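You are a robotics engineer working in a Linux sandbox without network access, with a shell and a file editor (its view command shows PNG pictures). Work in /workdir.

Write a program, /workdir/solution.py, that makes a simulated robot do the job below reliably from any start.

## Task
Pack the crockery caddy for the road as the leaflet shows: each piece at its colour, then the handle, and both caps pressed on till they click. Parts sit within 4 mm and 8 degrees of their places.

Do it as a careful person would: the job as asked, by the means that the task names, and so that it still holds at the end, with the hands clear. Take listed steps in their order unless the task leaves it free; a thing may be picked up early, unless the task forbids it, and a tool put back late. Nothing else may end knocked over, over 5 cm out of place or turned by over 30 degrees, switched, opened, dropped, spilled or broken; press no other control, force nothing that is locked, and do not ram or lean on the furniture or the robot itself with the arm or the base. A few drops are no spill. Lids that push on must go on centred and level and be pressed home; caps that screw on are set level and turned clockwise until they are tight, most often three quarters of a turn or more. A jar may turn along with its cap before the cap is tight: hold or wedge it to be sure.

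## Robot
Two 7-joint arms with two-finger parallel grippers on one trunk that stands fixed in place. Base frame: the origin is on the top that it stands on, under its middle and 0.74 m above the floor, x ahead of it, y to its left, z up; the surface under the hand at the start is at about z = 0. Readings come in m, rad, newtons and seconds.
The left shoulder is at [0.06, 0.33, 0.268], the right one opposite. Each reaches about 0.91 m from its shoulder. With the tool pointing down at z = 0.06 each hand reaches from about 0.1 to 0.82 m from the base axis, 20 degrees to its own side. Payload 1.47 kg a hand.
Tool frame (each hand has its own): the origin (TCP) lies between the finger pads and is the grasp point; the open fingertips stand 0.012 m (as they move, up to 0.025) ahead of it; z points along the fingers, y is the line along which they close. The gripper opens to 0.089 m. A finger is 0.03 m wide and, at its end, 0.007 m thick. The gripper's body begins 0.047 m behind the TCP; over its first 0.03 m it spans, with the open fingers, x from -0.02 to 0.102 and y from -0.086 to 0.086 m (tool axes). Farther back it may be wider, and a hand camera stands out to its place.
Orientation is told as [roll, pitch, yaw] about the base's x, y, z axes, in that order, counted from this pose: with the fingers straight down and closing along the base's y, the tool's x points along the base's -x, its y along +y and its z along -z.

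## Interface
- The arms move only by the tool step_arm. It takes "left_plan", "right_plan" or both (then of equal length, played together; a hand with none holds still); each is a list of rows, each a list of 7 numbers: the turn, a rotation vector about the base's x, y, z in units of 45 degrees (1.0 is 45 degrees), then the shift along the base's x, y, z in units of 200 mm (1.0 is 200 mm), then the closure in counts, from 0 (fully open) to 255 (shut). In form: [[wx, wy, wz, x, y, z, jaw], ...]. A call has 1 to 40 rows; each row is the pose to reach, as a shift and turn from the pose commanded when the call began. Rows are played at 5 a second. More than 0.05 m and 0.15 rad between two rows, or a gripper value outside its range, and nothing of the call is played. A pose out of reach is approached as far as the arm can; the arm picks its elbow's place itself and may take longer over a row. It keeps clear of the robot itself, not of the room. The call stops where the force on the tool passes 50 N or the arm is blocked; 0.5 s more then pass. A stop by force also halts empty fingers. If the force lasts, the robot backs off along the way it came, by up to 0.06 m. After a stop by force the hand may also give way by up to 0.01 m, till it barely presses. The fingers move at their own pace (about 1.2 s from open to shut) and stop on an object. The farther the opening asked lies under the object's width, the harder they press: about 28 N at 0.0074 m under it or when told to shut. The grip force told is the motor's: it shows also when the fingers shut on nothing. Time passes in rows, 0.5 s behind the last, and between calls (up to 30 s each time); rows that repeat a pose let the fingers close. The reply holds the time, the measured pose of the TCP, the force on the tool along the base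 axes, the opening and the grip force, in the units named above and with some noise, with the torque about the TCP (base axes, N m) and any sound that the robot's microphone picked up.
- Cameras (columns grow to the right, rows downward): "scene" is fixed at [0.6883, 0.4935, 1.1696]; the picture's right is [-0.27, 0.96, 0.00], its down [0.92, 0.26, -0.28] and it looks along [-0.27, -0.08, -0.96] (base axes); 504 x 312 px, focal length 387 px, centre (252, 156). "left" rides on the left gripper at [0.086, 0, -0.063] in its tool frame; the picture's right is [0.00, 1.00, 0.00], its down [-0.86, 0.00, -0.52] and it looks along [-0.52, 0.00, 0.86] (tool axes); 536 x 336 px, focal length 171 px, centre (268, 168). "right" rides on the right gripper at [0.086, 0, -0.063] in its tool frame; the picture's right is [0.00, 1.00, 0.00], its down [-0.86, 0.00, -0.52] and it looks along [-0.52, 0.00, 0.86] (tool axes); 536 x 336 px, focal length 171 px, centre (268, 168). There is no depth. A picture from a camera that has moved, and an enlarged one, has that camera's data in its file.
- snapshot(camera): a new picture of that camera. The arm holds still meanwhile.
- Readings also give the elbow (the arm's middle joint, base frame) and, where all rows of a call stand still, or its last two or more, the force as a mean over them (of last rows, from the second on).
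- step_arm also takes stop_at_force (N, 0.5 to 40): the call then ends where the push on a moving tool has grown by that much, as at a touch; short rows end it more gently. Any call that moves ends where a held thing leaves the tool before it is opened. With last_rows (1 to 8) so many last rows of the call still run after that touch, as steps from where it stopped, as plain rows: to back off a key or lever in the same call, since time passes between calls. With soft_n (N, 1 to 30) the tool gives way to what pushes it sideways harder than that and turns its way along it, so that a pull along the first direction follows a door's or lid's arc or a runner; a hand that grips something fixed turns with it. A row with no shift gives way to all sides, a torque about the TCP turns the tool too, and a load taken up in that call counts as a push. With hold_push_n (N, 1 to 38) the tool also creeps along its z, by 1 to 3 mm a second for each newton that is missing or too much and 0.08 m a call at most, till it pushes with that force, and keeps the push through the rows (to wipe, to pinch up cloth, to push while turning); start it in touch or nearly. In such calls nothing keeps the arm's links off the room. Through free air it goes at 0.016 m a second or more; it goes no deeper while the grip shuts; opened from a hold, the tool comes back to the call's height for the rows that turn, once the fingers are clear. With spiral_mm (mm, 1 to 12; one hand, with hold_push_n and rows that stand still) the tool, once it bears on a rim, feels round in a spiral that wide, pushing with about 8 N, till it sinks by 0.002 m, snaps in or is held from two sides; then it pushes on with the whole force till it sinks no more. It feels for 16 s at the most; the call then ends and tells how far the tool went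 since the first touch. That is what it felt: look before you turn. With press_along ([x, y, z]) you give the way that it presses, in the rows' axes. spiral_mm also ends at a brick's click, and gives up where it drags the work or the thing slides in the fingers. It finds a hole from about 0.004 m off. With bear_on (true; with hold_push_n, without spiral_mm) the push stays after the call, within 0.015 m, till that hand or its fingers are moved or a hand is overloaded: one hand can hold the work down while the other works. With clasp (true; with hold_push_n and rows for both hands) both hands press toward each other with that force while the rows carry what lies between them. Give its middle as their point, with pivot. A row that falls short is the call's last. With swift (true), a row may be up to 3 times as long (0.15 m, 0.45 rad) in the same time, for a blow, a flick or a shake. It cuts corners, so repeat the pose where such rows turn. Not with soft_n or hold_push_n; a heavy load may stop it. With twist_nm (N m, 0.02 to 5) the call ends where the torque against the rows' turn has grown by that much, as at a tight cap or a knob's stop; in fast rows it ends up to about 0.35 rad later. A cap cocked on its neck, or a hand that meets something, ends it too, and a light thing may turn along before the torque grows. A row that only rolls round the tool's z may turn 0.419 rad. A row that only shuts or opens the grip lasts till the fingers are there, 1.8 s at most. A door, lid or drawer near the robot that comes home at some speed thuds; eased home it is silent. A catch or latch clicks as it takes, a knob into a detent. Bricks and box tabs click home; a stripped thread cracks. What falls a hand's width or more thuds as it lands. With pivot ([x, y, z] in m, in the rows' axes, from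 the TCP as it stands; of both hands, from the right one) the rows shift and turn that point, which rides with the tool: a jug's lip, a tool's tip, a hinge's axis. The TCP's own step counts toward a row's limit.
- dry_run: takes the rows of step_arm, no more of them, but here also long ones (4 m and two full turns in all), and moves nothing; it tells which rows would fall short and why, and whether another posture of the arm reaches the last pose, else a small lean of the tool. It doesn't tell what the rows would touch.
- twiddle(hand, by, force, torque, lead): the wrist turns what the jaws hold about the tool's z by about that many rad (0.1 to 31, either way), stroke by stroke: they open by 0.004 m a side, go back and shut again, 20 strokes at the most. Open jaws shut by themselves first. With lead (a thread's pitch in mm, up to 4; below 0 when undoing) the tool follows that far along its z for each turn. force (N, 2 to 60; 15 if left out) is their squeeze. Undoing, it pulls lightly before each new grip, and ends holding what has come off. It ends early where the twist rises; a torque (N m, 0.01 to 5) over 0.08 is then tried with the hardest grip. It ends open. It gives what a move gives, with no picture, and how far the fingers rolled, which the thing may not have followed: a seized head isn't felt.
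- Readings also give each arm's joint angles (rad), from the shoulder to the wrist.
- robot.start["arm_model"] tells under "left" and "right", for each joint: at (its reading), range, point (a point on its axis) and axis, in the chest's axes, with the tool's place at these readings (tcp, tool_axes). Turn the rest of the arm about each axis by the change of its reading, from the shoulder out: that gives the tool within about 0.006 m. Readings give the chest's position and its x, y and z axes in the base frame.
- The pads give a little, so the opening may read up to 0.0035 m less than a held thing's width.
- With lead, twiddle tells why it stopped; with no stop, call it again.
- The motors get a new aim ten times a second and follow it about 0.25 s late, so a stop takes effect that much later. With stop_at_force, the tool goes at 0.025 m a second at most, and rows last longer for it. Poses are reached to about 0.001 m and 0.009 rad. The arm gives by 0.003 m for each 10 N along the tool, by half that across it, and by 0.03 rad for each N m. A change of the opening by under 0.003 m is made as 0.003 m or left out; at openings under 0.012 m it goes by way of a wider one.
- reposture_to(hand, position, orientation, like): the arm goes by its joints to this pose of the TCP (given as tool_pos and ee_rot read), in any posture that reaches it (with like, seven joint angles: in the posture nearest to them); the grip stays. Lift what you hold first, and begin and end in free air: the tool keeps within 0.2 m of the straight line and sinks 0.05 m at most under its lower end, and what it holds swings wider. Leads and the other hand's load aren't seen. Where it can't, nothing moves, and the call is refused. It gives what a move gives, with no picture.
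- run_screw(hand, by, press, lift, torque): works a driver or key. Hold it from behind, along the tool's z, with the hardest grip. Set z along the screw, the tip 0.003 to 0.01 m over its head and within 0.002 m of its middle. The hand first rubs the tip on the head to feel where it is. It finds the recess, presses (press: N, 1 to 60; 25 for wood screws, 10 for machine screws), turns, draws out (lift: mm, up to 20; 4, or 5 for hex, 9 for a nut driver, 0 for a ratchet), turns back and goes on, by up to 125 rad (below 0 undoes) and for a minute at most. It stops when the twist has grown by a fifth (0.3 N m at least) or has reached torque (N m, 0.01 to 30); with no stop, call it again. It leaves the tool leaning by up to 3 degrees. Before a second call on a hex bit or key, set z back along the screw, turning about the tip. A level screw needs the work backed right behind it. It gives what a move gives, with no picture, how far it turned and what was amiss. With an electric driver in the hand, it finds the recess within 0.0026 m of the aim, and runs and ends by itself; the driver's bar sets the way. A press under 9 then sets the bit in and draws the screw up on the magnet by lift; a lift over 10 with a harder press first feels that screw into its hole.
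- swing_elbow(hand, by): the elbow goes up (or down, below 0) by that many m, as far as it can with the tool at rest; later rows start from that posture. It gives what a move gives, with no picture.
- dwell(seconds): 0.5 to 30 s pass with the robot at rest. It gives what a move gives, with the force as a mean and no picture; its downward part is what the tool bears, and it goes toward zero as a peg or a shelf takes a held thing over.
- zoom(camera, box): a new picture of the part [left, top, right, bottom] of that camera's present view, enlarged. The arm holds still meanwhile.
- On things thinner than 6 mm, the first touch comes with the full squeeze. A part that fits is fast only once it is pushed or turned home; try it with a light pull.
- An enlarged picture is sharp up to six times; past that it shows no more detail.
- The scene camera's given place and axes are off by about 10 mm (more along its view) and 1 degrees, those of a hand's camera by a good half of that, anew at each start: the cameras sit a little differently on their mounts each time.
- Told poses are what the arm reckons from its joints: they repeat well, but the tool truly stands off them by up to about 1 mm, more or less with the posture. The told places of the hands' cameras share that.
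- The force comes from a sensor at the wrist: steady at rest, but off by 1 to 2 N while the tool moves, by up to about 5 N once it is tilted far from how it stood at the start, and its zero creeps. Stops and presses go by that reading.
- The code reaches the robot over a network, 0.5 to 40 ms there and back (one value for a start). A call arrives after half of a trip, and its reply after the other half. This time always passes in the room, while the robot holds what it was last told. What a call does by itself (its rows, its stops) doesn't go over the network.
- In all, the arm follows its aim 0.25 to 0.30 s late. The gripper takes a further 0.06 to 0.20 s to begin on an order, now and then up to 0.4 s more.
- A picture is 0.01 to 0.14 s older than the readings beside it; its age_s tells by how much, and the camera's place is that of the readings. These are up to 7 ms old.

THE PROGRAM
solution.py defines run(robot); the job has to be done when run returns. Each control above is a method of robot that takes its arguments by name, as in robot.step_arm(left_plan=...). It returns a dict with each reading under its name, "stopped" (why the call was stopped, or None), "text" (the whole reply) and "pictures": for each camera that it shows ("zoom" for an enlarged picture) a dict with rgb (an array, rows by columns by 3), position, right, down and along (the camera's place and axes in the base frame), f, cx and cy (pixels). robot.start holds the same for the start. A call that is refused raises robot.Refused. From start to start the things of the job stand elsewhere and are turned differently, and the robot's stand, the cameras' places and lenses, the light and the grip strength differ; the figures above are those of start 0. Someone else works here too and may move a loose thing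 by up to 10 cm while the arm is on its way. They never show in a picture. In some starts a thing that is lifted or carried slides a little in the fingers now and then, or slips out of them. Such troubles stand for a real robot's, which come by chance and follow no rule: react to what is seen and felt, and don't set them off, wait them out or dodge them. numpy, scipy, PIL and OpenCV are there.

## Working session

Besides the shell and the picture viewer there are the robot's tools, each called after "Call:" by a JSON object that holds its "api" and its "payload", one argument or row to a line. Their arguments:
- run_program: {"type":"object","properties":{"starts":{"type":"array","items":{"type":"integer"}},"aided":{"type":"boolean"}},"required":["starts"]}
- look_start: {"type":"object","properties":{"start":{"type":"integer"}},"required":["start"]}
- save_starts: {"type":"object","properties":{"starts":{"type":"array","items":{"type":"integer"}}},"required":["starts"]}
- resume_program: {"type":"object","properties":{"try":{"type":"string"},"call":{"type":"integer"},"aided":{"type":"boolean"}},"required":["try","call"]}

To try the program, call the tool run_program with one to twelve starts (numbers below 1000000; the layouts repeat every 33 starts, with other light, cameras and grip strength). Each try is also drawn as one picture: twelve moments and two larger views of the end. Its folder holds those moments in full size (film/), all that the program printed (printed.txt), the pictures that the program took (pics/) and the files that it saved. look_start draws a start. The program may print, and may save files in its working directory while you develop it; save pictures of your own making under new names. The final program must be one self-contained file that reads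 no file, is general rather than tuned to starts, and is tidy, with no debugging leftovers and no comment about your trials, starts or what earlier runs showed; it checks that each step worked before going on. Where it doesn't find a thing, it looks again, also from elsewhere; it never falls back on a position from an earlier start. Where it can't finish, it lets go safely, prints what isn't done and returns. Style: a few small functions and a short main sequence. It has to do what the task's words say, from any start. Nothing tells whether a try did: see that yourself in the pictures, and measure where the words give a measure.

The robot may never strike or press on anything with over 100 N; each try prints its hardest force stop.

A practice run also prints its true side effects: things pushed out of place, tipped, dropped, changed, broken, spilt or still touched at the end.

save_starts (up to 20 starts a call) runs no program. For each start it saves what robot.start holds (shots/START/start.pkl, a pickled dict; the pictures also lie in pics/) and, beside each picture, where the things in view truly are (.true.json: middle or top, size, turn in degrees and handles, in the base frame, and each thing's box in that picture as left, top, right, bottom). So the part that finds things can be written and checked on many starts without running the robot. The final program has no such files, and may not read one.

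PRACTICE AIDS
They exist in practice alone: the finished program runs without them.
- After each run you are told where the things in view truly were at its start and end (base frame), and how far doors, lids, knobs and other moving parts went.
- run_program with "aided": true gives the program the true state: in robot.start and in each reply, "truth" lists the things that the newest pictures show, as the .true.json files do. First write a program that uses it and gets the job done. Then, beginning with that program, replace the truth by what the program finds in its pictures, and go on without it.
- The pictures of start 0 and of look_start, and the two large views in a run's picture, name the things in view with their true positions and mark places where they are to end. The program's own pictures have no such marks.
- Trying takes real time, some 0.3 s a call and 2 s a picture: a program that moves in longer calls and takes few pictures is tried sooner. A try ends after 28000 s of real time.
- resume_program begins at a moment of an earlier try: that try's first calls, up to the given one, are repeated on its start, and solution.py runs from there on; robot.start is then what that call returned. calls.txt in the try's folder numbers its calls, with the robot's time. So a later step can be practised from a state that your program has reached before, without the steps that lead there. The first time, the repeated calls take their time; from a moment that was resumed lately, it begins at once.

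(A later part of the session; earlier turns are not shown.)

Call:
{"api": "run_program", "payload": {
  "starts": [19,6,16,15,7,8,10,5],
  "aided": true
}}

```text
start 19: the program ran to its end; ended at 1435 s after 1079 calls; force stops 0; side effects: none; picture: runs/018_start19/film.png
truly, at the start (base frame, m): red picnic plate middle [0.205, -0.008, 0.089], turned 120.0 degrees; red picnic cup middle [0.451, 0.79, 0.043], turned 92.0 degrees; red egg cup middle [0.392, 0.011, 0.019], turned 81.0 degrees; red picnic spoon middle [0.206, 0.623, 0.073], turned 114.0 degrees; yellow picnic plate middle [0.24, -0.071, 0.089], turned 120.0 degrees; yellow picnic cup middle [0.335, 0.574, 0.043], turned 98.0 degrees; yellow egg cup middle [0.35, -0.181, 0.019], turned 71.0 degrees; yellow picnic spoon middle [0.385, 0.729, 0.073], turned -5.0 degrees; green picnic plate middle [0.187, 0.023, 0.089], turned 120.0 degrees; green picnic cup middle [0.256, 0.536, 0.043], turned 91.0 degrees; green egg cup middle [0.492, -0.148, 0.019], turned 84.0 degrees; green picnic spoon middle [0.157, 0.526, 0.073], turned -168.0 degrees; blue picnic plate middle [0.222, -0.04, 0.089], turned 120.0 degrees; blue picnic cup middle [0.211, 0.806, 0.043], turned -39.0 degrees; blue egg cup middle [0.418, -0.091, 0.019], turned 11.0 degrees; blue picnic spoon middle [0.454, 0.656, 0.077], turned 146.0 degrees
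truly, at the end (base frame, m): red picnic plate middle [0.269, 0.244, 0.092], turned 179.0 degrees; red picnic cup middle [0.219, 0.174, 0.051], turned 35.0 degrees; red egg cup middle [0.423, 0.175, 0.027], turned -7.0 degrees; red picnic spoon middle [0.378, 0.246, 0.081], turned 91.0 degrees; yellow picnic plate middle [0.269, 0.28, 0.092], turned 179.0 degrees; yellow picnic cup middle [0.294, 0.175, 0.051], turned 72.0 degrees; yellow egg cup middle [0.366, 0.175, 0.027], turned 82.0 degrees; yellow picnic spoon middle [0.379, 0.282, 0.081], turned 90.0 degrees; green picnic plate middle [0.27, 0.316, 0.092], turned 178.0 degrees; green picnic cup middle [0.294, 0.425, 0.051], turned 132.0 degrees; green egg cup middle [0.365, 0.425, 0.027], turned 71.0 degrees; green picnic spoon middle [0.379, 0.318, 0.081], turned 89.0 degrees; blue picnic plate middle [0.27, 0.352, 0.092], turned 179.0 degrees; blue picnic cup middle [0.219, 0.426, 0.051], turned 63.0 degrees; blue egg cup middle [0.424, 0.426, 0.027], turned 5.0 degrees; blue picnic spoon middle [0.379, 0.355, 0.081], turned 90.0 degrees
green plate: it slipped out of the fingers
blue cup: it slipped out of the fingers
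not done: nothing
real s 2293 cpu s 273 MB 362

start 6: the program ran to its end; ended at 1266 s after 887 calls; force stops 0; side effects: none; picture: runs/018_start6/film.png
truly, at the start (base frame, m): red picnic plate middle [0.282, 0.009, 0.089], turned 77.0 degrees; red picnic cup middle [0.183, 0.619, 0.043], turned -4.0 degrees; red egg cup middle [0.507, 0.009, 0.019], turned -52.0 degrees; red picnic spoon middle [0.333, 0.728, 0.073], turned 156.0 degrees; yellow picnic plate middle [0.267, -0.061, 0.089], turned 77.0 degrees; yellow picnic cup middle [0.335, 0.542, 0.043], turned -159.0 degrees; yellow egg cup middle [0.394, -0.209, 0.019], turned -153.0 degrees; yellow picnic spoon middle [0.528, 0.534, 0.073], turned -63.0 degrees; green picnic plate middle [0.29, 0.045, 0.089], turned 77.0 degrees; green picnic cup middle [0.275, 0.655, 0.043], turned 118.0 degrees; green egg cup middle [0.436, -0.142, 0.019], turned -8.0 degrees; green picnic spoon middle [0.252, 0.521, 0.073], turned -86.0 degrees; blue picnic plate middle [0.274, -0.026, 0.089], turned 77.0 degrees; blue picnic cup middle [0.338, 0.814, 0.043], turned -128.0 degrees; blue egg cup middle [0.431, 0.027, 0.019], turned 85.0 degrees; blue picnic spoon middle [0.2, 0.711, 0.073], turned 132.0 degrees
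truly, at the end (base frame, m): red picnic plate middle [0.268, 0.244, 0.092], turned 178.0 degrees; red picnic cup middle [0.219, 0.175, 0.051], turned -92.0 degrees; red egg cup middle [0.423, 0.176, 0.027], turned -55.0 degrees; red picnic spoon middle [0.379, 0.247, 0.081], turned 90.0 degrees; yellow picnic plate middle [0.269, 0.28, 0.092], turned 179.0 degrees; yellow picnic cup middle [0.293, 0.175, 0.051], turned -161.0 degrees; yellow egg cup middle [0.366, 0.176, 0.027], turned -35.0 degrees; yellow picnic spoon middle [0.378, 0.282, 0.081], turned 90.0 degrees; green picnic plate middle [0.268, 0.317, 0.092], turned -172.0 degrees; green picnic cup middle [0.295, 0.425, 0.051], turned 131.0 degrees; green egg cup middle [0.365, 0.425, 0.027], turned -2.0 degrees; green picnic spoon middle [0.378, 0.318, 0.081], turned 90.0 degrees; blue picnic plate middle [0.266, 0.352, 0.092], turned 179.0 degrees; blue picnic cup middle [0.22, 0.425, 0.051], turned -136.0 degrees; blue egg cup middle [0.422, 0.425, 0.027], turned 107.0 degrees; blue picnic spoon middle [0.379, 0.354, 0.081], turned 90.0 degrees
not done: nothing
real s 2033 cpu s 240 MB 362

start 16: the program ran to its end; ended at 1473 s after 1255 calls; force stops 0; side effects: cad blue spoon on the floor; picture: runs/018_start16/film.png
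truly, at the start (base frame, m): red picnic plate middle [0.268, -0.036, 0.089], turned 66.0 degrees; red picnic cup middle [0.413, 0.807, 0.043], turned 107.0 degrees; red egg cup middle [0.305, 0.099, 0.019], turned 177.0 degrees; red picnic spoon middle [0.358, 0.735, 0.073], turned -131.0 degrees; yellow picnic plate middle [0.239, -0.102, 0.089], turned 66.0 degrees; yellow picnic cup middle [0.202, 0.585, 0.043], turned 162.0 degrees; yellow egg cup middle [0.419, -0.181, 0.019], turned -18.0 degrees; yellow picnic spoon middle [0.236, 0.827, 0.073], turned 135.0 degrees; green picnic plate middle [0.283, -0.003, 0.089], turned 66.0 degrees; green picnic cup middle [0.224, 0.706, 0.043], turned -106.0 degrees; green egg cup middle [0.435, -0.071, 0.019], turned -135.0 degrees; green picnic spoon middle [0.547, 0.454, 0.073], turned 12.0 degrees; blue picnic plate middle [0.254, -0.069, 0.089], turned 66.0 degrees; blue picnic cup middle [0.511, 0.562, 0.043], turned -131.0 degrees; blue egg cup middle [0.413, 0.057, 0.019], turned 178.0 degrees; blue picnic spoon middle [0.523, 0.661, 0.073], turned -105.0 degrees
truly, at the end (base frame, m): red picnic plate middle [0.267, 0.244, 0.092], turned 179.0 degrees; red picnic cup middle [0.219, 0.174, 0.051], turned -125.0 degrees; red egg cup middle [0.422, 0.174, 0.027], turned -111.0 degrees; red picnic spoon middle [0.378, 0.246, 0.081], turned 91.0 degrees; yellow picnic plate middle [0.268, 0.28, 0.092], turned 179.0 degrees; yellow picnic cup middle [0.294, 0.174, 0.051], turned 110.0 degrees; yellow egg cup middle [0.366, 0.175, 0.027], turned -59.0 degrees; yellow picnic spoon middle [0.379, 0.282, 0.081], turned 91.0 degrees; green picnic plate middle [0.269, 0.316, 0.092], turned 179.0 degrees; green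 picnic cup middle [0.293, 0.426, 0.051], turned -7.0 degrees; green egg cup middle [0.366, 0.425, 0.027], turned -120.0 degrees; green picnic spoon middle [0.378, 0.318, 0.081], turned 91.0 degrees; blue picnic plate middle [0.267, 0.352, 0.092], turned 179.0 degrees; blue picnic cup middle [0.22, 0.425, 0.051], turned 162.0 degrees; blue egg cup middle [0.424, 0.425, 0.027], turned 144.0 degrees; blue picnic spoon middle [1.046, -0.087, -0.734], turned -102.0 degrees
green plate: it slipped out of the fingers
red cup: it slipped out of the fingers
a step could not be finished
not done: blue spoon, salt pot, handle, right cap, left cap
real s 2463 cpu s 459 MB 361

start 15: the program ran to its end; ended at 577 s after 607 calls; force stops 0; side effects: cad yellow egg on the floor; picture: runs/018_start15/film.png
truly, at the start (base frame, m): red picnic plate middle [0.216, 0.013, 0.089], turned 113.0 degrees; red picnic cup middle [0.513, 0.641, 0.043], turned -68.0 degrees; red egg cup middle [0.384, -0.194, 0.019], turned 40.0 degrees; red picnic spoon middle [0.186, 0.523, 0.073], turned 167.0 degrees; yellow picnic plate middle [0.244, -0.053, 0.089], turned 113.0 degrees; yellow picnic cup middle [0.46, 0.794, 0.043], turned 157.0 degrees; yellow egg cup middle [0.496, 0.043, 0.019], turned 170.0 degrees; yellow picnic spoon middle [0.365, 0.622, 0.073], turned -140.0 degrees; green picnic plate middle [0.202, 0.046, 0.089], turned 113.0 degrees; green picnic cup middle [0.197, 0.695, 0.043], turned 64.0 degrees; green egg cup middle [0.466, -0.135, 0.019], turned 89.0 degrees; green picnic spoon middle [0.317, 0.576, 0.073], turned -48.0 degrees; blue picnic plate middle [0.23, -0.02, 0.089], turned 113.0 degrees; blue picnic cup middle [0.321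, 0.749, 0.043], turned -102.0 degrees; blue egg cup middle [0.49, -0.047, 0.019], turned -154.0 degrees; blue picnic spoon middle [0.363, 0.51, 0.073], turned 95.0 degrees
truly, at the end (base frame, m): red picnic plate middle [0.268, 0.245, 0.092], turned -175.0 degrees; red picnic cup middle [0.513, 0.641, 0.043], turned -68.0 degrees; red egg cup middle [0.384, -0.194, 0.019], turned 40.0 degrees; red picnic spoon middle [0.186, 0.523, 0.073], turned 167.0 degrees; yellow picnic plate middle [0.269, 0.282, 0.092], turned -172.0 degrees; yellow picnic cup middle [0.46, 0.794, 0.043], turned 157.0 degrees; yellow picnic spoon middle [0.365, 0.622, 0.073], turned -140.0 degrees; green picnic plate middle [0.382, 0.062, 0.007], turned 154.0 degrees; green picnic cup middle [0.197, 0.695, 0.043], turned 64.0 degrees; green egg cup middle [0.466, -0.135, 0.019], turned 89.0 degrees; green picnic spoon middle [0.317, 0.576, 0.073], turned -48.0 degrees; blue picnic plate middle [0.268, 0.352, 0.092], turned 179.0 degrees; blue picnic cup middle [0.321, 0.749, 0.043], turned -102.0 degrees; blue egg cup middle [0.49, -0.047, 0.019], turned -154.0 degrees; blue picnic spoon middle [0.363, 0.51, 0.073], turned 95.0 degrees; salt pot middle [0.239, 0.55, 0.031], turned -60.0 degrees
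green plate: it slipped out of the fingers
a step could not be finished
not done: green plate, red cup, blue cup, yellow cup, green cup, red egg cup, yellow egg cup, green egg cup, blue egg cup, red spoon, yellow spoon, green spoon, blue spoon, salt pot, handle, right cap, left cap
real s 1113 cpu s 161 MB 362

start 7: the program ran to its end; ended at 1291 s after 918 calls; force stops 0; side effects: none; picture: runs/018_start7/film.png
truly, at the start (base frame, m): red picnic plate middle [0.292, -0.014, 0.089], turned 76.0 degrees; red picnic cup middle [0.218, 0.615, 0.043], turned 79.0 degrees; red egg cup middle [0.461, -0.124, 0.019], turned 112.0 degrees; red picnic spoon middle [0.498, 0.72, 0.073], turned 52.0 degrees; yellow picnic plate middle [0.275, -0.084, 0.089], turned 76.0 degrees; yellow picnic cup middle [0.326, 0.621, 0.043], turned 46.0 degrees; yellow egg cup middle [0.269, -0.206, 0.019], turned 62.0 degrees; yellow picnic spoon middle [0.154, 0.522, 0.073], turned 40.0 degrees; green picnic plate middle [0.301, 0.021, 0.089], turned 76.0 degrees; green picnic cup middle [0.256, 0.492, 0.043], turned 71.0 degrees; green egg cup middle [0.498, -0.048, 0.019], turned 67.0 degrees; green picnic spoon middle [0.309, 0.751, 0.073], turned 156.0 degrees; blue picnic plate middle [0.284, -0.049, 0.089], turned 76.0 degrees; blue picnic cup middle [0.165, 0.742, 0.043], turned 144.0 degrees; blue egg cup middle [0.385, -0.254, 0.019], turned -23.0 degrees; blue picnic spoon middle [0.359, 0.75, 0.073], turned -50.0 degrees
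truly, at the end (base frame, m): red picnic plate middle [0.268, 0.194, 0.092], turned 179.0 degrees; red picnic cup middle [0.219, 0.125, 0.051], turned -75.0 degrees; red egg cup middle [0.424, 0.125, 0.027], turned -147.0 degrees; red picnic spoon middle [0.379, 0.196, 0.081], turned 90.0 degrees; yellow picnic plate middle [0.269, 0.23, 0.092], turned 179.0 degrees; yellow picnic cup middle [0.292, 0.126, 0.051], turned 48.0 degrees; yellow egg cup middle [0.366, 0.125, 0.027], turned 32.0 degrees; yellow picnic spoon middle [0.377, 0.233, 0.081], turned 90.0 degrees; green picnic plate middle [0.267, 0.266, 0.092], turned 178.0 degrees; green picnic cup middle [0.294, 0.375, 0.051], turned 93.0 degrees; green egg cup middle [0.366, 0.375, 0.027], turned 71.0 degrees; green picnic spoon middle [0.379, 0.268, 0.081], turned 90.0 degrees; blue picnic plate middle [0.27, 0.302, 0.092], turned 179.0 degrees; blue picnic cup middle [0.22, 0.376, 0.051], turned 81.0 degrees; blue egg cup middle [0.424, 0.375, 0.027], turned -59.0 degrees; blue picnic spoon middle [0.378, 0.305, 0.081], turned 90.0 degrees
not done: nothing
real s 2067 cpu s 251 MB 362

start 8: the program ran to its end; ended at 1557 s after 1135 calls; force stops 0; side effects: none; picture: runs/018_start8/film.png
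truly, at the start (base frame, m): red picnic plate middle [0.291, 0.051, 0.089], turned 88.0 degrees; red picnic cup middle [0.222, 0.645, 0.043], turned -57.0 degrees; red egg cup middle [0.49, 0.144, 0.019], turned -178.0 degrees; red picnic spoon middle [0.181, 0.499, 0.073], turned 149.0 degrees; yellow picnic plate middle [0.288, -0.021, 0.089], turned 88.0 degrees; yellow picnic cup middle [0.339, 0.626, 0.043], turned -10.0 degrees; yellow egg cup middle [0.371, -0.219, 0.019], turned 83.0 degrees; yellow picnic spoon middle [0.457, 0.673, 0.073], turned 156.0 degrees; green picnic plate middle [0.292, 0.087, 0.089], turned 88.0 degrees; green picnic cup middle [0.3, 0.539, 0.043], turned 80.0 degrees; green egg cup middle [0.426, -0.117, 0.019], turned 47.0 degrees; green picnic spoon middle [0.345, 0.709, 0.073], turned 5.0 degrees; blue picnic plate middle [0.289, 0.015, 0.089], turned 88.0 degrees; blue picnic cup middle [0.25, 0.841, 0.043], turned -165.0 degrees; blue egg cup middle [0.441, -0.045, 0.019], turned 106.0 degrees; blue picnic spoon middle [0.468, 0.753, 0.073], turned -8.0 degrees
truly, at the end (base frame, m): red picnic plate middle [0.266, 0.242, 0.092], turned 174.0 degrees; red picnic cup middle [0.22, 0.175, 0.051], turned 72.0 degrees; red egg cup middle [0.423, 0.173, 0.027], turned 159.0 degrees; red picnic spoon middle [0.377, 0.243, 0.081], turned 90.0 degrees; yellow picnic plate middle [0.269, 0.278, 0.092], turned 175.0 degrees; yellow picnic cup middle [0.292, 0.173, 0.051], turned 28.0 degrees; yellow egg cup middle [0.365, 0.173, 0.027], turned -99.0 degrees; yellow picnic spoon middle [0.378, 0.28, 0.081], turned 90.0 degrees; green picnic plate middle [0.266, 0.315, 0.092], turned 176.0 degrees; green picnic cup middle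 [0.293, 0.424, 0.051], turned 121.0 degrees; green egg cup middle [0.366, 0.424, 0.027], turned 179.0 degrees; green picnic spoon middle [0.379, 0.316, 0.081], turned 90.0 degrees; blue picnic plate middle [0.268, 0.35, 0.093], turned 174.0 degrees; blue picnic cup middle [0.219, 0.424, 0.051], turned -90.0 degrees; blue egg cup middle [0.424, 0.423, 0.027], turned 123.0 degrees; blue picnic spoon middle [0.378, 0.352, 0.081], turned 90.0 degrees
yellow plate: it does not sit right
blue plate: it does not sit right
yellow plate: a plate is not where it was
green plate: it does not sit right
not done: nothing
real s 2470 cpu s 282 MB 361

start 10: the program ran to its end; ended at 1397 s after 983 calls; force stops 0; side effects: none; picture: runs/018_start10/film.png
truly, at the start (base frame, m): red picnic plate middle [0.246, -0.027, 0.089], turned 98.0 degrees; red picnic cup middle [0.21, 0.626, 0.043], turned -109.0 degrees; red egg cup middle [0.461, -0.162, 0.019], turned -109.0 degrees; red picnic spoon middle [0.508, 0.64, 0.073], turned -56.0 degrees; yellow picnic plate middle [0.255, -0.098, 0.089], turned 98.0 degrees; yellow picnic cup middle [0.298, 0.478, 0.043], turned 149.0 degrees; yellow egg cup middle [0.434, -0.001, 0.019], turned -5.0 degrees; yellow picnic spoon middle [0.412, 0.7, 0.073], turned -61.0 degrees; green picnic plate middle [0.241, 0.009, 0.089], turned 98.0 degrees; green picnic cup middle [0.196, 0.509, 0.043], turned -153.0 degrees; green egg cup middle [0.29, -0.244, 0.019], turned -105.0 degrees; green picnic spoon middle [0.247, 0.701, 0.073], turned 119.0 degrees; blue picnic plate middle [0.25, -0.063, 0.089], turned 98.0 degrees; blue picnic cup middle [0.347, 0.586, 0.043], turned -71.0 degrees; blue egg cup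 middle [0.419, -0.09, 0.019], turned 162.0 degrees; blue picnic spoon middle [0.503, 0.419, 0.073], turned -171.0 degrees
truly, at the end (base frame, m): red picnic plate middle [0.266, 0.194, 0.092], turned 179.0 degrees; red picnic cup middle [0.219, 0.125, 0.051], turned -48.0 degrees; red egg cup middle [0.423, 0.126, 0.027], turned -57.0 degrees; red picnic spoon middle [0.379, 0.196, 0.081], turned 91.0 degrees; yellow picnic plate middle [0.27, 0.23, 0.092], turned 173.0 degrees; yellow picnic cup middle [0.293, 0.124, 0.051], turned 126.0 degrees; yellow egg cup middle [0.364, 0.125, 0.027], turned -57.0 degrees; yellow picnic spoon middle [0.379, 0.232, 0.081], turned 90.0 degrees; green picnic plate middle [0.268, 0.268, 0.092], turned -171.0 degrees; green picnic cup middle [0.294, 0.376, 0.051], turned -151.0 degrees; green egg cup middle [0.365, 0.375, 0.027], turned -106.0 degrees; green picnic spoon middle [0.378, 0.268, 0.081], turned 90.0 degrees; blue picnic plate middle [0.27, 0.302, 0.092], turned 178.0 degrees; blue picnic cup middle [0.22, 0.376, 0.051], turned 46.0 degrees; blue egg cup middle [0.423, 0.375, 0.027], turned 145.0 degrees; blue picnic spoon middle [0.379, 0.304, 0.081], turned 90.0 degrees
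yellow plate: it does not sit right
blue plate: it does not sit right
not done: nothing
real s 2196 cpu s 256 MB 362

start 5: the program ran to its end; ended at 1398 s after 946 calls; force stops 0; side effects: none; picture: runs/018_start5/film.png
truly, at the start (base frame, m): red picnic plate middle [0.165, 0.007, 0.089], turned 108.0 degrees; red picnic cup middle [0.239, 0.698, 0.043], turned -106.0 degrees; red egg cup middle [0.355, -0.008, 0.019], turned -32.0 degrees; red picnic spoon middle [0.333, 0.503, 0.073], turned 49.0 degrees; yellow picnic plate middle [0.186, -0.062, 0.089], turned 108.0 degrees; yellow picnic cup middle [0.251, 0.519, 0.043], turned 18.0 degrees; yellow egg cup middle [0.406, -0.118, 0.019], turned -140.0 degrees; yellow picnic spoon middle [0.404, 0.741, 0.073], turned -171.0 degrees; green picnic plate middle [0.154, 0.041, 0.089], turned 108.0 degrees; green picnic cup middle [0.335, 0.64, 0.043], turned -18.0 degrees; green egg cup middle [0.432, 0.003, 0.019], turned 27.0 degrees; green picnic spoon middle [0.337, 0.556, 0.073], turned -148.0 degrees; blue picnic plate middle [0.175, -0.027, 0.089], turned 108.0 degrees; blue picnic cup middle [0.489, 0.779, 0.043], turned 124.0 degrees; blue egg cup middle [0.433, 0.078, 0.019], turned 180.0 degrees; blue picnic spoon middle [0.324, 0.761, 0.073], turned 98.0 degrees
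truly, at the end (base frame, m): red picnic plate middle [0.267, 0.244, 0.092], turned 179.0 degrees; red picnic cup middle [0.219, 0.176, 0.051], turned -13.0 degrees; red egg cup middle [0.423, 0.175, 0.027], turned -63.0 degrees; red picnic spoon middle [0.379, 0.247, 0.081], turned 90.0 degrees; yellow picnic plate middle [0.269, 0.28, 0.092], turned 179.0 degrees; yellow picnic cup middle [0.294, 0.175, 0.051], turned -145.0 degrees; yellow egg cup middle [0.365, 0.175, 0.027], turned -155.0 degrees; yellow picnic spoon middle [0.378, 0.282, 0.081], turned 90.0 degrees; green picnic plate middle [0.268, 0.317, 0.092], turned -180.0 degrees; green picnic cup middle [0.293, 0.424, 0.051], turned -112.0 degrees; green egg cup middle [0.365, 0.425, 0.027], turned 135.0 degrees; green picnic spoon middle [0.378, 0.318, 0.081], turned 90.0 degrees; blue picnic plate middle [0.267, 0.352, 0.092], turned 179.0 degrees; blue picnic cup middle [0.218, 0.426, 0.051], turned -74.0 degrees; blue egg cup middle [0.422, 0.425, 0.027], turned -72.0 degrees; blue picnic spoon middle [0.379, 0.354, 0.081], turned 90.0 degrees
not done: nothing
real s 2224 cpu s 282 MB 362
```

```bash
cd /workdir; ls; wc -l src/*.py; cat src/a_geometry.py src/b_shapes.py
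```

```text
ba.py
build.sh
caddy_fit.pkl
cal16.pkl
devlib.py
e1.py
e2.py
e3.py
ev.py
fit2.py
fit3.py
fit4.py
fit5.py
fit6.py
fit7.py
fit8.py
fit9.py
fit_caddy.py
holds.py
jolt.py
kin.py
kin_test.py
lab.py
logs.py
mkhold.py
mkresume.py
mont.py
ov.py
pick.py
pics
plates.py
pp.py
rect.py
rel.py
replay.py
runs
score.py
selfd.py
selfd2.py
selfd3.py
sh.py
shots
showlog.py
slides.py
slips.py
solution.py
src
src_010
src_011
src_012
src_013
src_017
start0
stats.py
t.py
t10.py
t11.py
t12.py
t13.py
t2.py
t3.py
t3a.txt
t4.py
t5.py
t6.py
t7.py
t7a.txt
t8.py
t8a.txt
t9.py
tr.py
track.py
v
vis.py
worlds.py
   99 src/a_geometry.py
  190 src/b_shapes.py
  156 src/c_arm.py
  248 src/d_vision.py
   38 src/dev.py
  152 src/e_plan.py
  533 src/f_cell.py
   18 src/x_survey.py
 1434 total
"""Packs the crockery caddy: plates, cups, egg cups, spoons, salt pot, handle and two caps.

Things are found by fitting their outlines to the hand cameras' pictures. Grasps and paths are
chosen against a model of all that stands on the table. Lengths are in m, angles in rad, and a
pose is a 4 x 4 matrix in the base frame.
"""
from contextlib import suppress
from copy import copy
from dataclasses import dataclass, replace
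from functools import cache

import cv2
import numpy as np
from numpy.linalg import inv, norm
from scipy.spatial import ConvexHull
from scipy.spatial.transform import Rotation


class Trouble(Exception):
    """A step did not work."""


# ---------------------------------------------------------------- geometry

def frame(at=(0, 0, 0), turn=(0, 0, 0)):
    """The pose (or poses) with this origin and rotation vector."""
    at, turn = np.broadcast_arrays(np.array(at, float), np.array(turn, float))
    pose = np.tile(np.eye(4), at.shape[:-1] + (1, 1))
    pose[..., :3, :3] = Rotation.from_rotvec(turn.reshape(-1, 3).copy()).as_matrix().reshape(at.shape + (3,))
    pose[..., :3, 3] = at
    return pose


def spin(axis, angles):
    return frame(turn=np.multiply.outer(angles, np.eye(3)["xyz".index(axis)]))


def lifted(pose, height):
    return frame(np.multiply.outer(height, (0, 0, 1))) @ pose


def apply(pose, points):
    return points @ pose[..., :3, :3].swapaxes(-1, -2) + pose[..., None, :3, 3]


def offset(start, end):
    """The shift and the turn, along the base's axes, that lead from one pose to another."""
    turn = Rotation.from_matrix(end[..., :3, :3] @ start[..., :3, :3].swapaxes(-1, -2))
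    return end[..., :3, 3] - start[..., :3, 3], turn.as_rotvec()


def moved(pose, shift, turn):
    result = frame(turn=turn) @ pose
    result[..., :3, 3] = pose[..., :3, 3] + shift
    return result


def box(xs, ys, zs):
    return np.stack(np.meshgrid(xs, ys, zs, indexing="ij"), -1).reshape(-1, 3).astype(float)


def lathe(*profile, at=(0, 0), n=60):
    """Points on the circles (radius, height) round an upright axis."""
    a = np.arange(n) * 2 * np.pi / n
    return np.vstack([np.c_[at[0] + r * np.cos(a), at[1] + r * np.sin(a), np.full(n, z)] for r, z in profile])


def solid(points):
    """The convex hull of the points, as planes: its faces and bevels on its edges."""
    bevels = np.delete(box(*[(-1, 0, 1)] * 3), 13, 0)
    normals = np.r_[ConvexHull(points).equations[:, :3], bevels / norm(bevels, axis=1, keepdims=True)]
    normals = np.unique(normals.round(6), axis=0)
    return np.c_[normals, -(points @ normals.T).max(0)]


def column(radius, bottom, top, at=(0, 0)):
    return solid(lathe((radius * 1.02, bottom), (radius * 1.02, top), at=at, n=12))


def gap(planes, points):
    """How far the points lie outside a solid."""
    result = np.full(points.shape[:-1], -np.inf)
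    for some in np.array_split(planes, 1 + result.size * len(planes) // 500000):
        result = np.maximum(result, (points @ some[:, :3].T + some[:, 3]).max(-1, initial=-np.inf))
    return result


def hidden(solids, eye, points):
    """Which of the points lie behind one of the solids, seen from the eye."""
    result = np.zeros(len(points), bool)
    rays = points - eye
    reach = 1 - .003 / norm(rays, axis=1)
    for planes in solids:
        rate = rays @ planes[:, :3].T + 1e-12
        cross = -(planes[:, :3] @ eye + planes[:, 3]) / rate
        enter = np.where(rate < 0, cross, 0).max(1)
        result |= enter < np.minimum(np.where(rate > 0, cross, 1).min(1), reach)
    return result


# ---------------------------------------------------------------- the things of the job

COLOURS = ("red", "yellow", "green", "blue")
LANES = {colour: (k - 1.5) * .036 for k, colour in enumerate(COLOURS)}
CUP_RINGS = dict(red=(-.049, -.125), blue=(-.049, .125), yellow=(.025, -.125), green=(.025, .125))
EGG_RINGS = dict(red=(.155, -.125), yellow=(.097, -.125), green=(.097, .125), blue=(.155, .125))
SALT_RING, POSTS = (.157, 0), ((-.012, -.084), (-.012, .084))
FLOOR, SHOULDER, PIN_TIP, CAP_TOP = .008, .182, .206, .0173
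ROUND, YAWS = (spin("z", np.arange(n) * 2 * np.pi / n) for n in (24, 36))
UPRIGHT, LEANS, BOTH_SIDES = ROUND[:1], tuple(np.arange(-5, 6) * .17), (0, np.pi)
ANY_LEAN = LEANS + (-2, -1.57, 1.57, 2)     # also for a thing that lies on its side
STANDING = (.03, .03, 1e-5, 1e-5, 1e-5, .5)


@dataclass
class Shape:
    """How a kind of thing looks and what room it takes, in its own frame."""
    outlines: list          # (points, colour): convex features whose edges show in a picture
    solids: list            # convex bodies
    marks: list             # (points, colour, weight): where a colour speaks for or against the thing
    rests: np.ndarray       # the attitudes in which it is looked for
    alike: np.ndarray = None    # the turns that leave it as it is
    doubts: np.ndarray = None   # the turns that only leave its first outline as it is
    slack: tuple = STANDING     # how far a fit may shift and turn it
    falls: np.ndarray = None    # the attitudes in which it may lie on its side

    @property
    def points(self):
        return np.vstack([points for points, _ in self.outlines])

    @property
    def middle(self):
        return (self.points.min(0, keepdims=True) + self.points.max(0)) / 2


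@dataclass
class Grip:
    """How a kind of thing is taken: the fingers close along its x and may lean about the pivot."""
    pivot: tuple
    bite: float             # how far the fingertips go past the pivot
    width: float
    opening: float
    leans: tuple = LEANS
    sides: tuple = (0,)     # the turns about z from which the hand may come
    slope: float = 0        # of the faces that the fingers close on

    @property
    def loose(self):
        """The opening that lets it go."""
        return max(self.width + .007, .014)


@dataclass(eq=False)
class Thing:
    name: str
    shape: Shape
    grips: tuple = ()           # the ways to take it, the best first
    seat: np.ndarray = None     # its place, in the caddy's frame
    entry: float = 0            # how far above its place it first meets the caddy
    pose: np.ndarray = None
    packed: bool = False
    troubles: int = 0

    @property
    def points(self):
        return apply(self.pose, self.shape.points)

    def solids(self):
        return [planes @ inv(self.pose) for planes in self.shape.solids]


def on_side(foot, belly, height):
    """The attitudes of a round thing that lies on its foot's edge and on its belly at that height."""
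    slope = np.arctan2(belly - foot, height)
    return ROUND[::2] @ frame((-height / 2, 0, foot * np.cos(slope)), (0, np.pi / 2 - slope, 0))


def vessel(colour, *profile, rim=True):
    """A round thing with this outer profile, from the foot to the top."""
    foot, radius, height = profile[0][0], profile[1][0], profile[-1][1]
    outlines = [(lathe(*profile), colour)] + rim * [(lathe(profile[-1]), colour)]
    marks = [(lathe((.6 * foot, .3 * height), (.7 * radius, .9 * height), n=8), colour, 1),
             (lathe((foot + .01, 0), (radius + .008, height), n=8), colour, -1)]
    return Shape(outlines, [column(radius, 0, height)], marks, UPRIGHT, ROUND, falls=on_side(foot, *profile[1]) if rim else None)


def on_edge(points):
    """Points laid out round z, stood up round x."""
    return points[:, (2, 1, 0)]


def plate(colour):
    rim, upper = on_edge(lathe((.085, .007), (.085, .004), n=120)), on_edge(lathe((.079, .005), n=24))
    upper = upper[upper[:, 2] > .03]
    solids = [solid(on_edge(lathe(*faces, n=16))) for faces in [((.086, .007), (.086, .004)), ((.069, .004), (.059, -.007))]]
    return Shape([(rim, colour)], solids, [(upper, colour, 1), (upper * (1, 1.2, 1.2), colour, -1)],
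                 rests=lifted(YAWS[:18] @ spin("y", -.06), .089), alike=UPRIGHT,
                 slack=(.03, .03, .0002, 1e-5, .001, .5))


def spoon(colour):
    stem = vessel(colour, (.0057, 0), (.0057, .076), rim=False)
    bowl = on_edge(lathe(*[(k, .0034 - .0074 * (1 - k * k)) for k in (1, .8, .55, .2)], n=40))
    bowl = bowl * (1, .016, .0243) + (0, 0, .1215)
    marks = [(box([0], [0], np.linspace(.01, .07, 7)), colour, 1), (lathe((.014, .02), (.014, .06), n=8), colour, -1)]
    return Shape(stem.outlines + [(bowl, "any")],
                 [column(.006, 0, .1), solid(box((-.004, .004), (-.016, .016), (.097, .146)))],
                 marks, UPRIGHT, UPRIGHT, doubts=ROUND, slack=(.03, .03, .002, 1e-5, 1e-5, .5))


def salt_pot():
    lid = (.0171, .048), (.0171, .055), (.0132, .061)
    outlines = [(lathe(*profile), "any") for profile in (lid, lid[2:], ((.017, 0), lid[0]))]
    marks = [(lathe((.007, .061), n=6), "grey", 1), (lathe((.007, .015), (.007, .04), n=4), "grey", .5),
             (lathe((.03, .061), (.03, 0), n=8), "grey", -1.5)]
    return Shape(outlines, [column(.017, 0, .062)], marks, UPRIGHT, ROUND, falls=on_side(.017, .017, .055))


def handle():
    bar, arch = box((-.0129, .0129), (-.1, .1), (0, .012)), lathe((.0058, -.04), (.0058, .04))[:, (0, 2, 1)] + (0, 0, .044)
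    holes = [(lathe((.0052, .012), at=(0, y)), "black") for y in (-.084, .084)]
    marks = [(box([0], np.linspace(-.04, .04, 7), [.044]), "black", 1), (box((-.014, .014), (-.03, .03), [.044]), "black", -1),
             (box((-.006, .006), (-.095, -.07, .07, .095), [.012]), "wood", 1)]
    return Shape([(bar, "wood"), (arch, "black")] + holes,
                 [solid(bar), solid(box((-.006, .006), (-.058, .058), (0, .05)))], marks, YAWS[:18], ROUND[::12])


def caddy():
    rings = ([(at, .0318, .0335, colour) for colour, at in CUP_RINGS.items()]
             + [(at, .0206, .0175, colour) for colour, at in EGG_RINGS.items()] + [(SALT_RING, .0212, .022, "white")])
    outlines = [(lathe((r, FLOOR), (r, z), at=at), colour) for at, r, z, colour in rings]
    for colour, y in LANES.items():
        for xs, z in [((.1228, .1288), .0523), ((.0833, .086), .0582), ((-.086, -.0833), .0582)]:
            outlines.append((box(xs, (y - .011, y + .011), [z]), colour))
    solids = [solid(box(*spans)) for spans in [((-.087, .182), (-.165, .165), (0, FLOOR)),
                                               ((-.086, .086), (-.072, .072), (0, .058)),
                                               ((.086, .132), (-.072, .072), (0, .052))]]
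    solids += [column(r - .002, 0, z - .001, at) for at, r, z, _ in rings]
    solids += [column(r, 0, z, at) for at in POSTS for r, z in [(.007, SHOULDER), (.0045, PIN_TIP)]]
    marks = [(lathe((r - .002, z), at=at, n=10), colour, 1) for at, r, z, colour in rings[:8]]
    marks.append((box(np.linspace(-.07, .16, 5), np.linspace(-.07, .07, 4), [.03]), "grey", 3))
    return Shape(outlines, solids, marks, YAWS)


def stand():
    body = box((-.022, .022), (-.072, .072), (0, .047))
    marks = [(box((-.015, .015), np.linspace(-.066, .066, 7), [.047]), "white", 1),
             (box((-.035, .035), np.linspace(-.085, .085, 7), [.047]), "white", -1)]
    return Shape([(body, "any"), (body[1::2], "white")], [solid(body)], marks, YAWS[:18])


def leaflet():
    lean = spin("y", -np.pi / 6)
    face = apply(lean, box([0], (-.2126, .2126), (0, .33)))
    marks = [(apply(lean, box([0], np.linspace(-w, w, 9), zs)), "paper", weight)
             for w, zs, weight in [(.2, (.012, .16, .32), 1), (.24, (.345,), -.5)]]
    marks += [(apply(lean, box([0], (-.23, .23), np.linspace(.02, .3, 5))), "paper", -.5),
              (box([.015], np.linspace(-.2, .2, 9), [0]), "paper", -.5)]
    return Shape([(face, "any")], [solid(np.r_[face, face * (1, 1, 0)])], marks, YAWS)


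RACK = Shape([], [solid(box((-.073, .073), (-.087, .087), (0, .056)))], [], UPRIGHT)


def steps():
    """The leaflet's steps in their order, each with the things that it packs."""
    def seat(x, y, z=FLOOR, yaw=0):
        return frame((x, y, z), (0, 0, yaw))

    by_rim = [Grip((.0052, 0, .0815), bite, .003, .02, LEANS[k:-k], BOTH_SIDES, .05) for bite, k in [(.008, 3), (.005, 1)]]
    by_wall = [Grip((0, 0, z), bite, .06, .08, ANY_LEAN) for z, bite in [(.078, .02), (.082, .018), (.082, .013)]]
    by_band = [Grip((0, 0, .032), bite, .042, .06, ANY_LEAN) for bite in (.016, .01)]
    by_lid = [Grip((0, 0, .047), bite, .034, .054, ANY_LEAN) for bite in (.018, .012, .006)]
    by_bowl = Grip((0, 0, .1215), .007, .007, .03, sides=BOTH_SIDES)
    by_stem = Grip((0, 0, .066), .012, .0114, .05, (-1.02, -.85, 1.02), np.arange(24) * np.pi / 12)

    # A plate stands on a facet of its rim, so that it does not roll.
    plates = [Thing(c + " plate", plate(c), by_rim, seat(0, y, FLOOR + .0843, np.pi / 2) @ spin("x", np.pi / 24), .052)
              for c, y in LANES.items()]
    cups = [Thing(c + " cup", vessel(c, (.0257, 0), (.0301, .085)), by_wall, seat(*at), .027) for c, at in CUP_RINGS.items()]
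    egg_cups = [Thing(c + " egg cup", vessel(c, (.0158, 0), (.0211, .031), (.0211, .038)), by_band, seat(*at), .011)
                for c, at in EGG_RINGS.items()]
    spoons = [Thing(c + " spoon", spoon(c), [by_bowl, by_stem], seat(.11, y, yaw=np.pi / 2), .046) for c, y in LANES.items()]
    salt = Thing("salt pot", salt_pot(), by_lid, seat(*SALT_RING), .016)
    top = Thing("handle", handle(), [Grip((0, 0, .044), .018, .0114, .035)], seat(POSTS[0][0], 0, SHOULDER), .025)
    caps = [Thing(side + " cap", vessel("black", (.0114, 0), (.0114, .015), (.0095, CAP_TOP), rim=False),
                  [Grip((0, 0, .011), .006, .0228, .042)], seat(*at, SHOULDER + .012), .013)
            for side, at in zip(("right", "left"), POSTS)]
    return [plates, cups, egg_cups, spoons, [salt], [top], caps]
```

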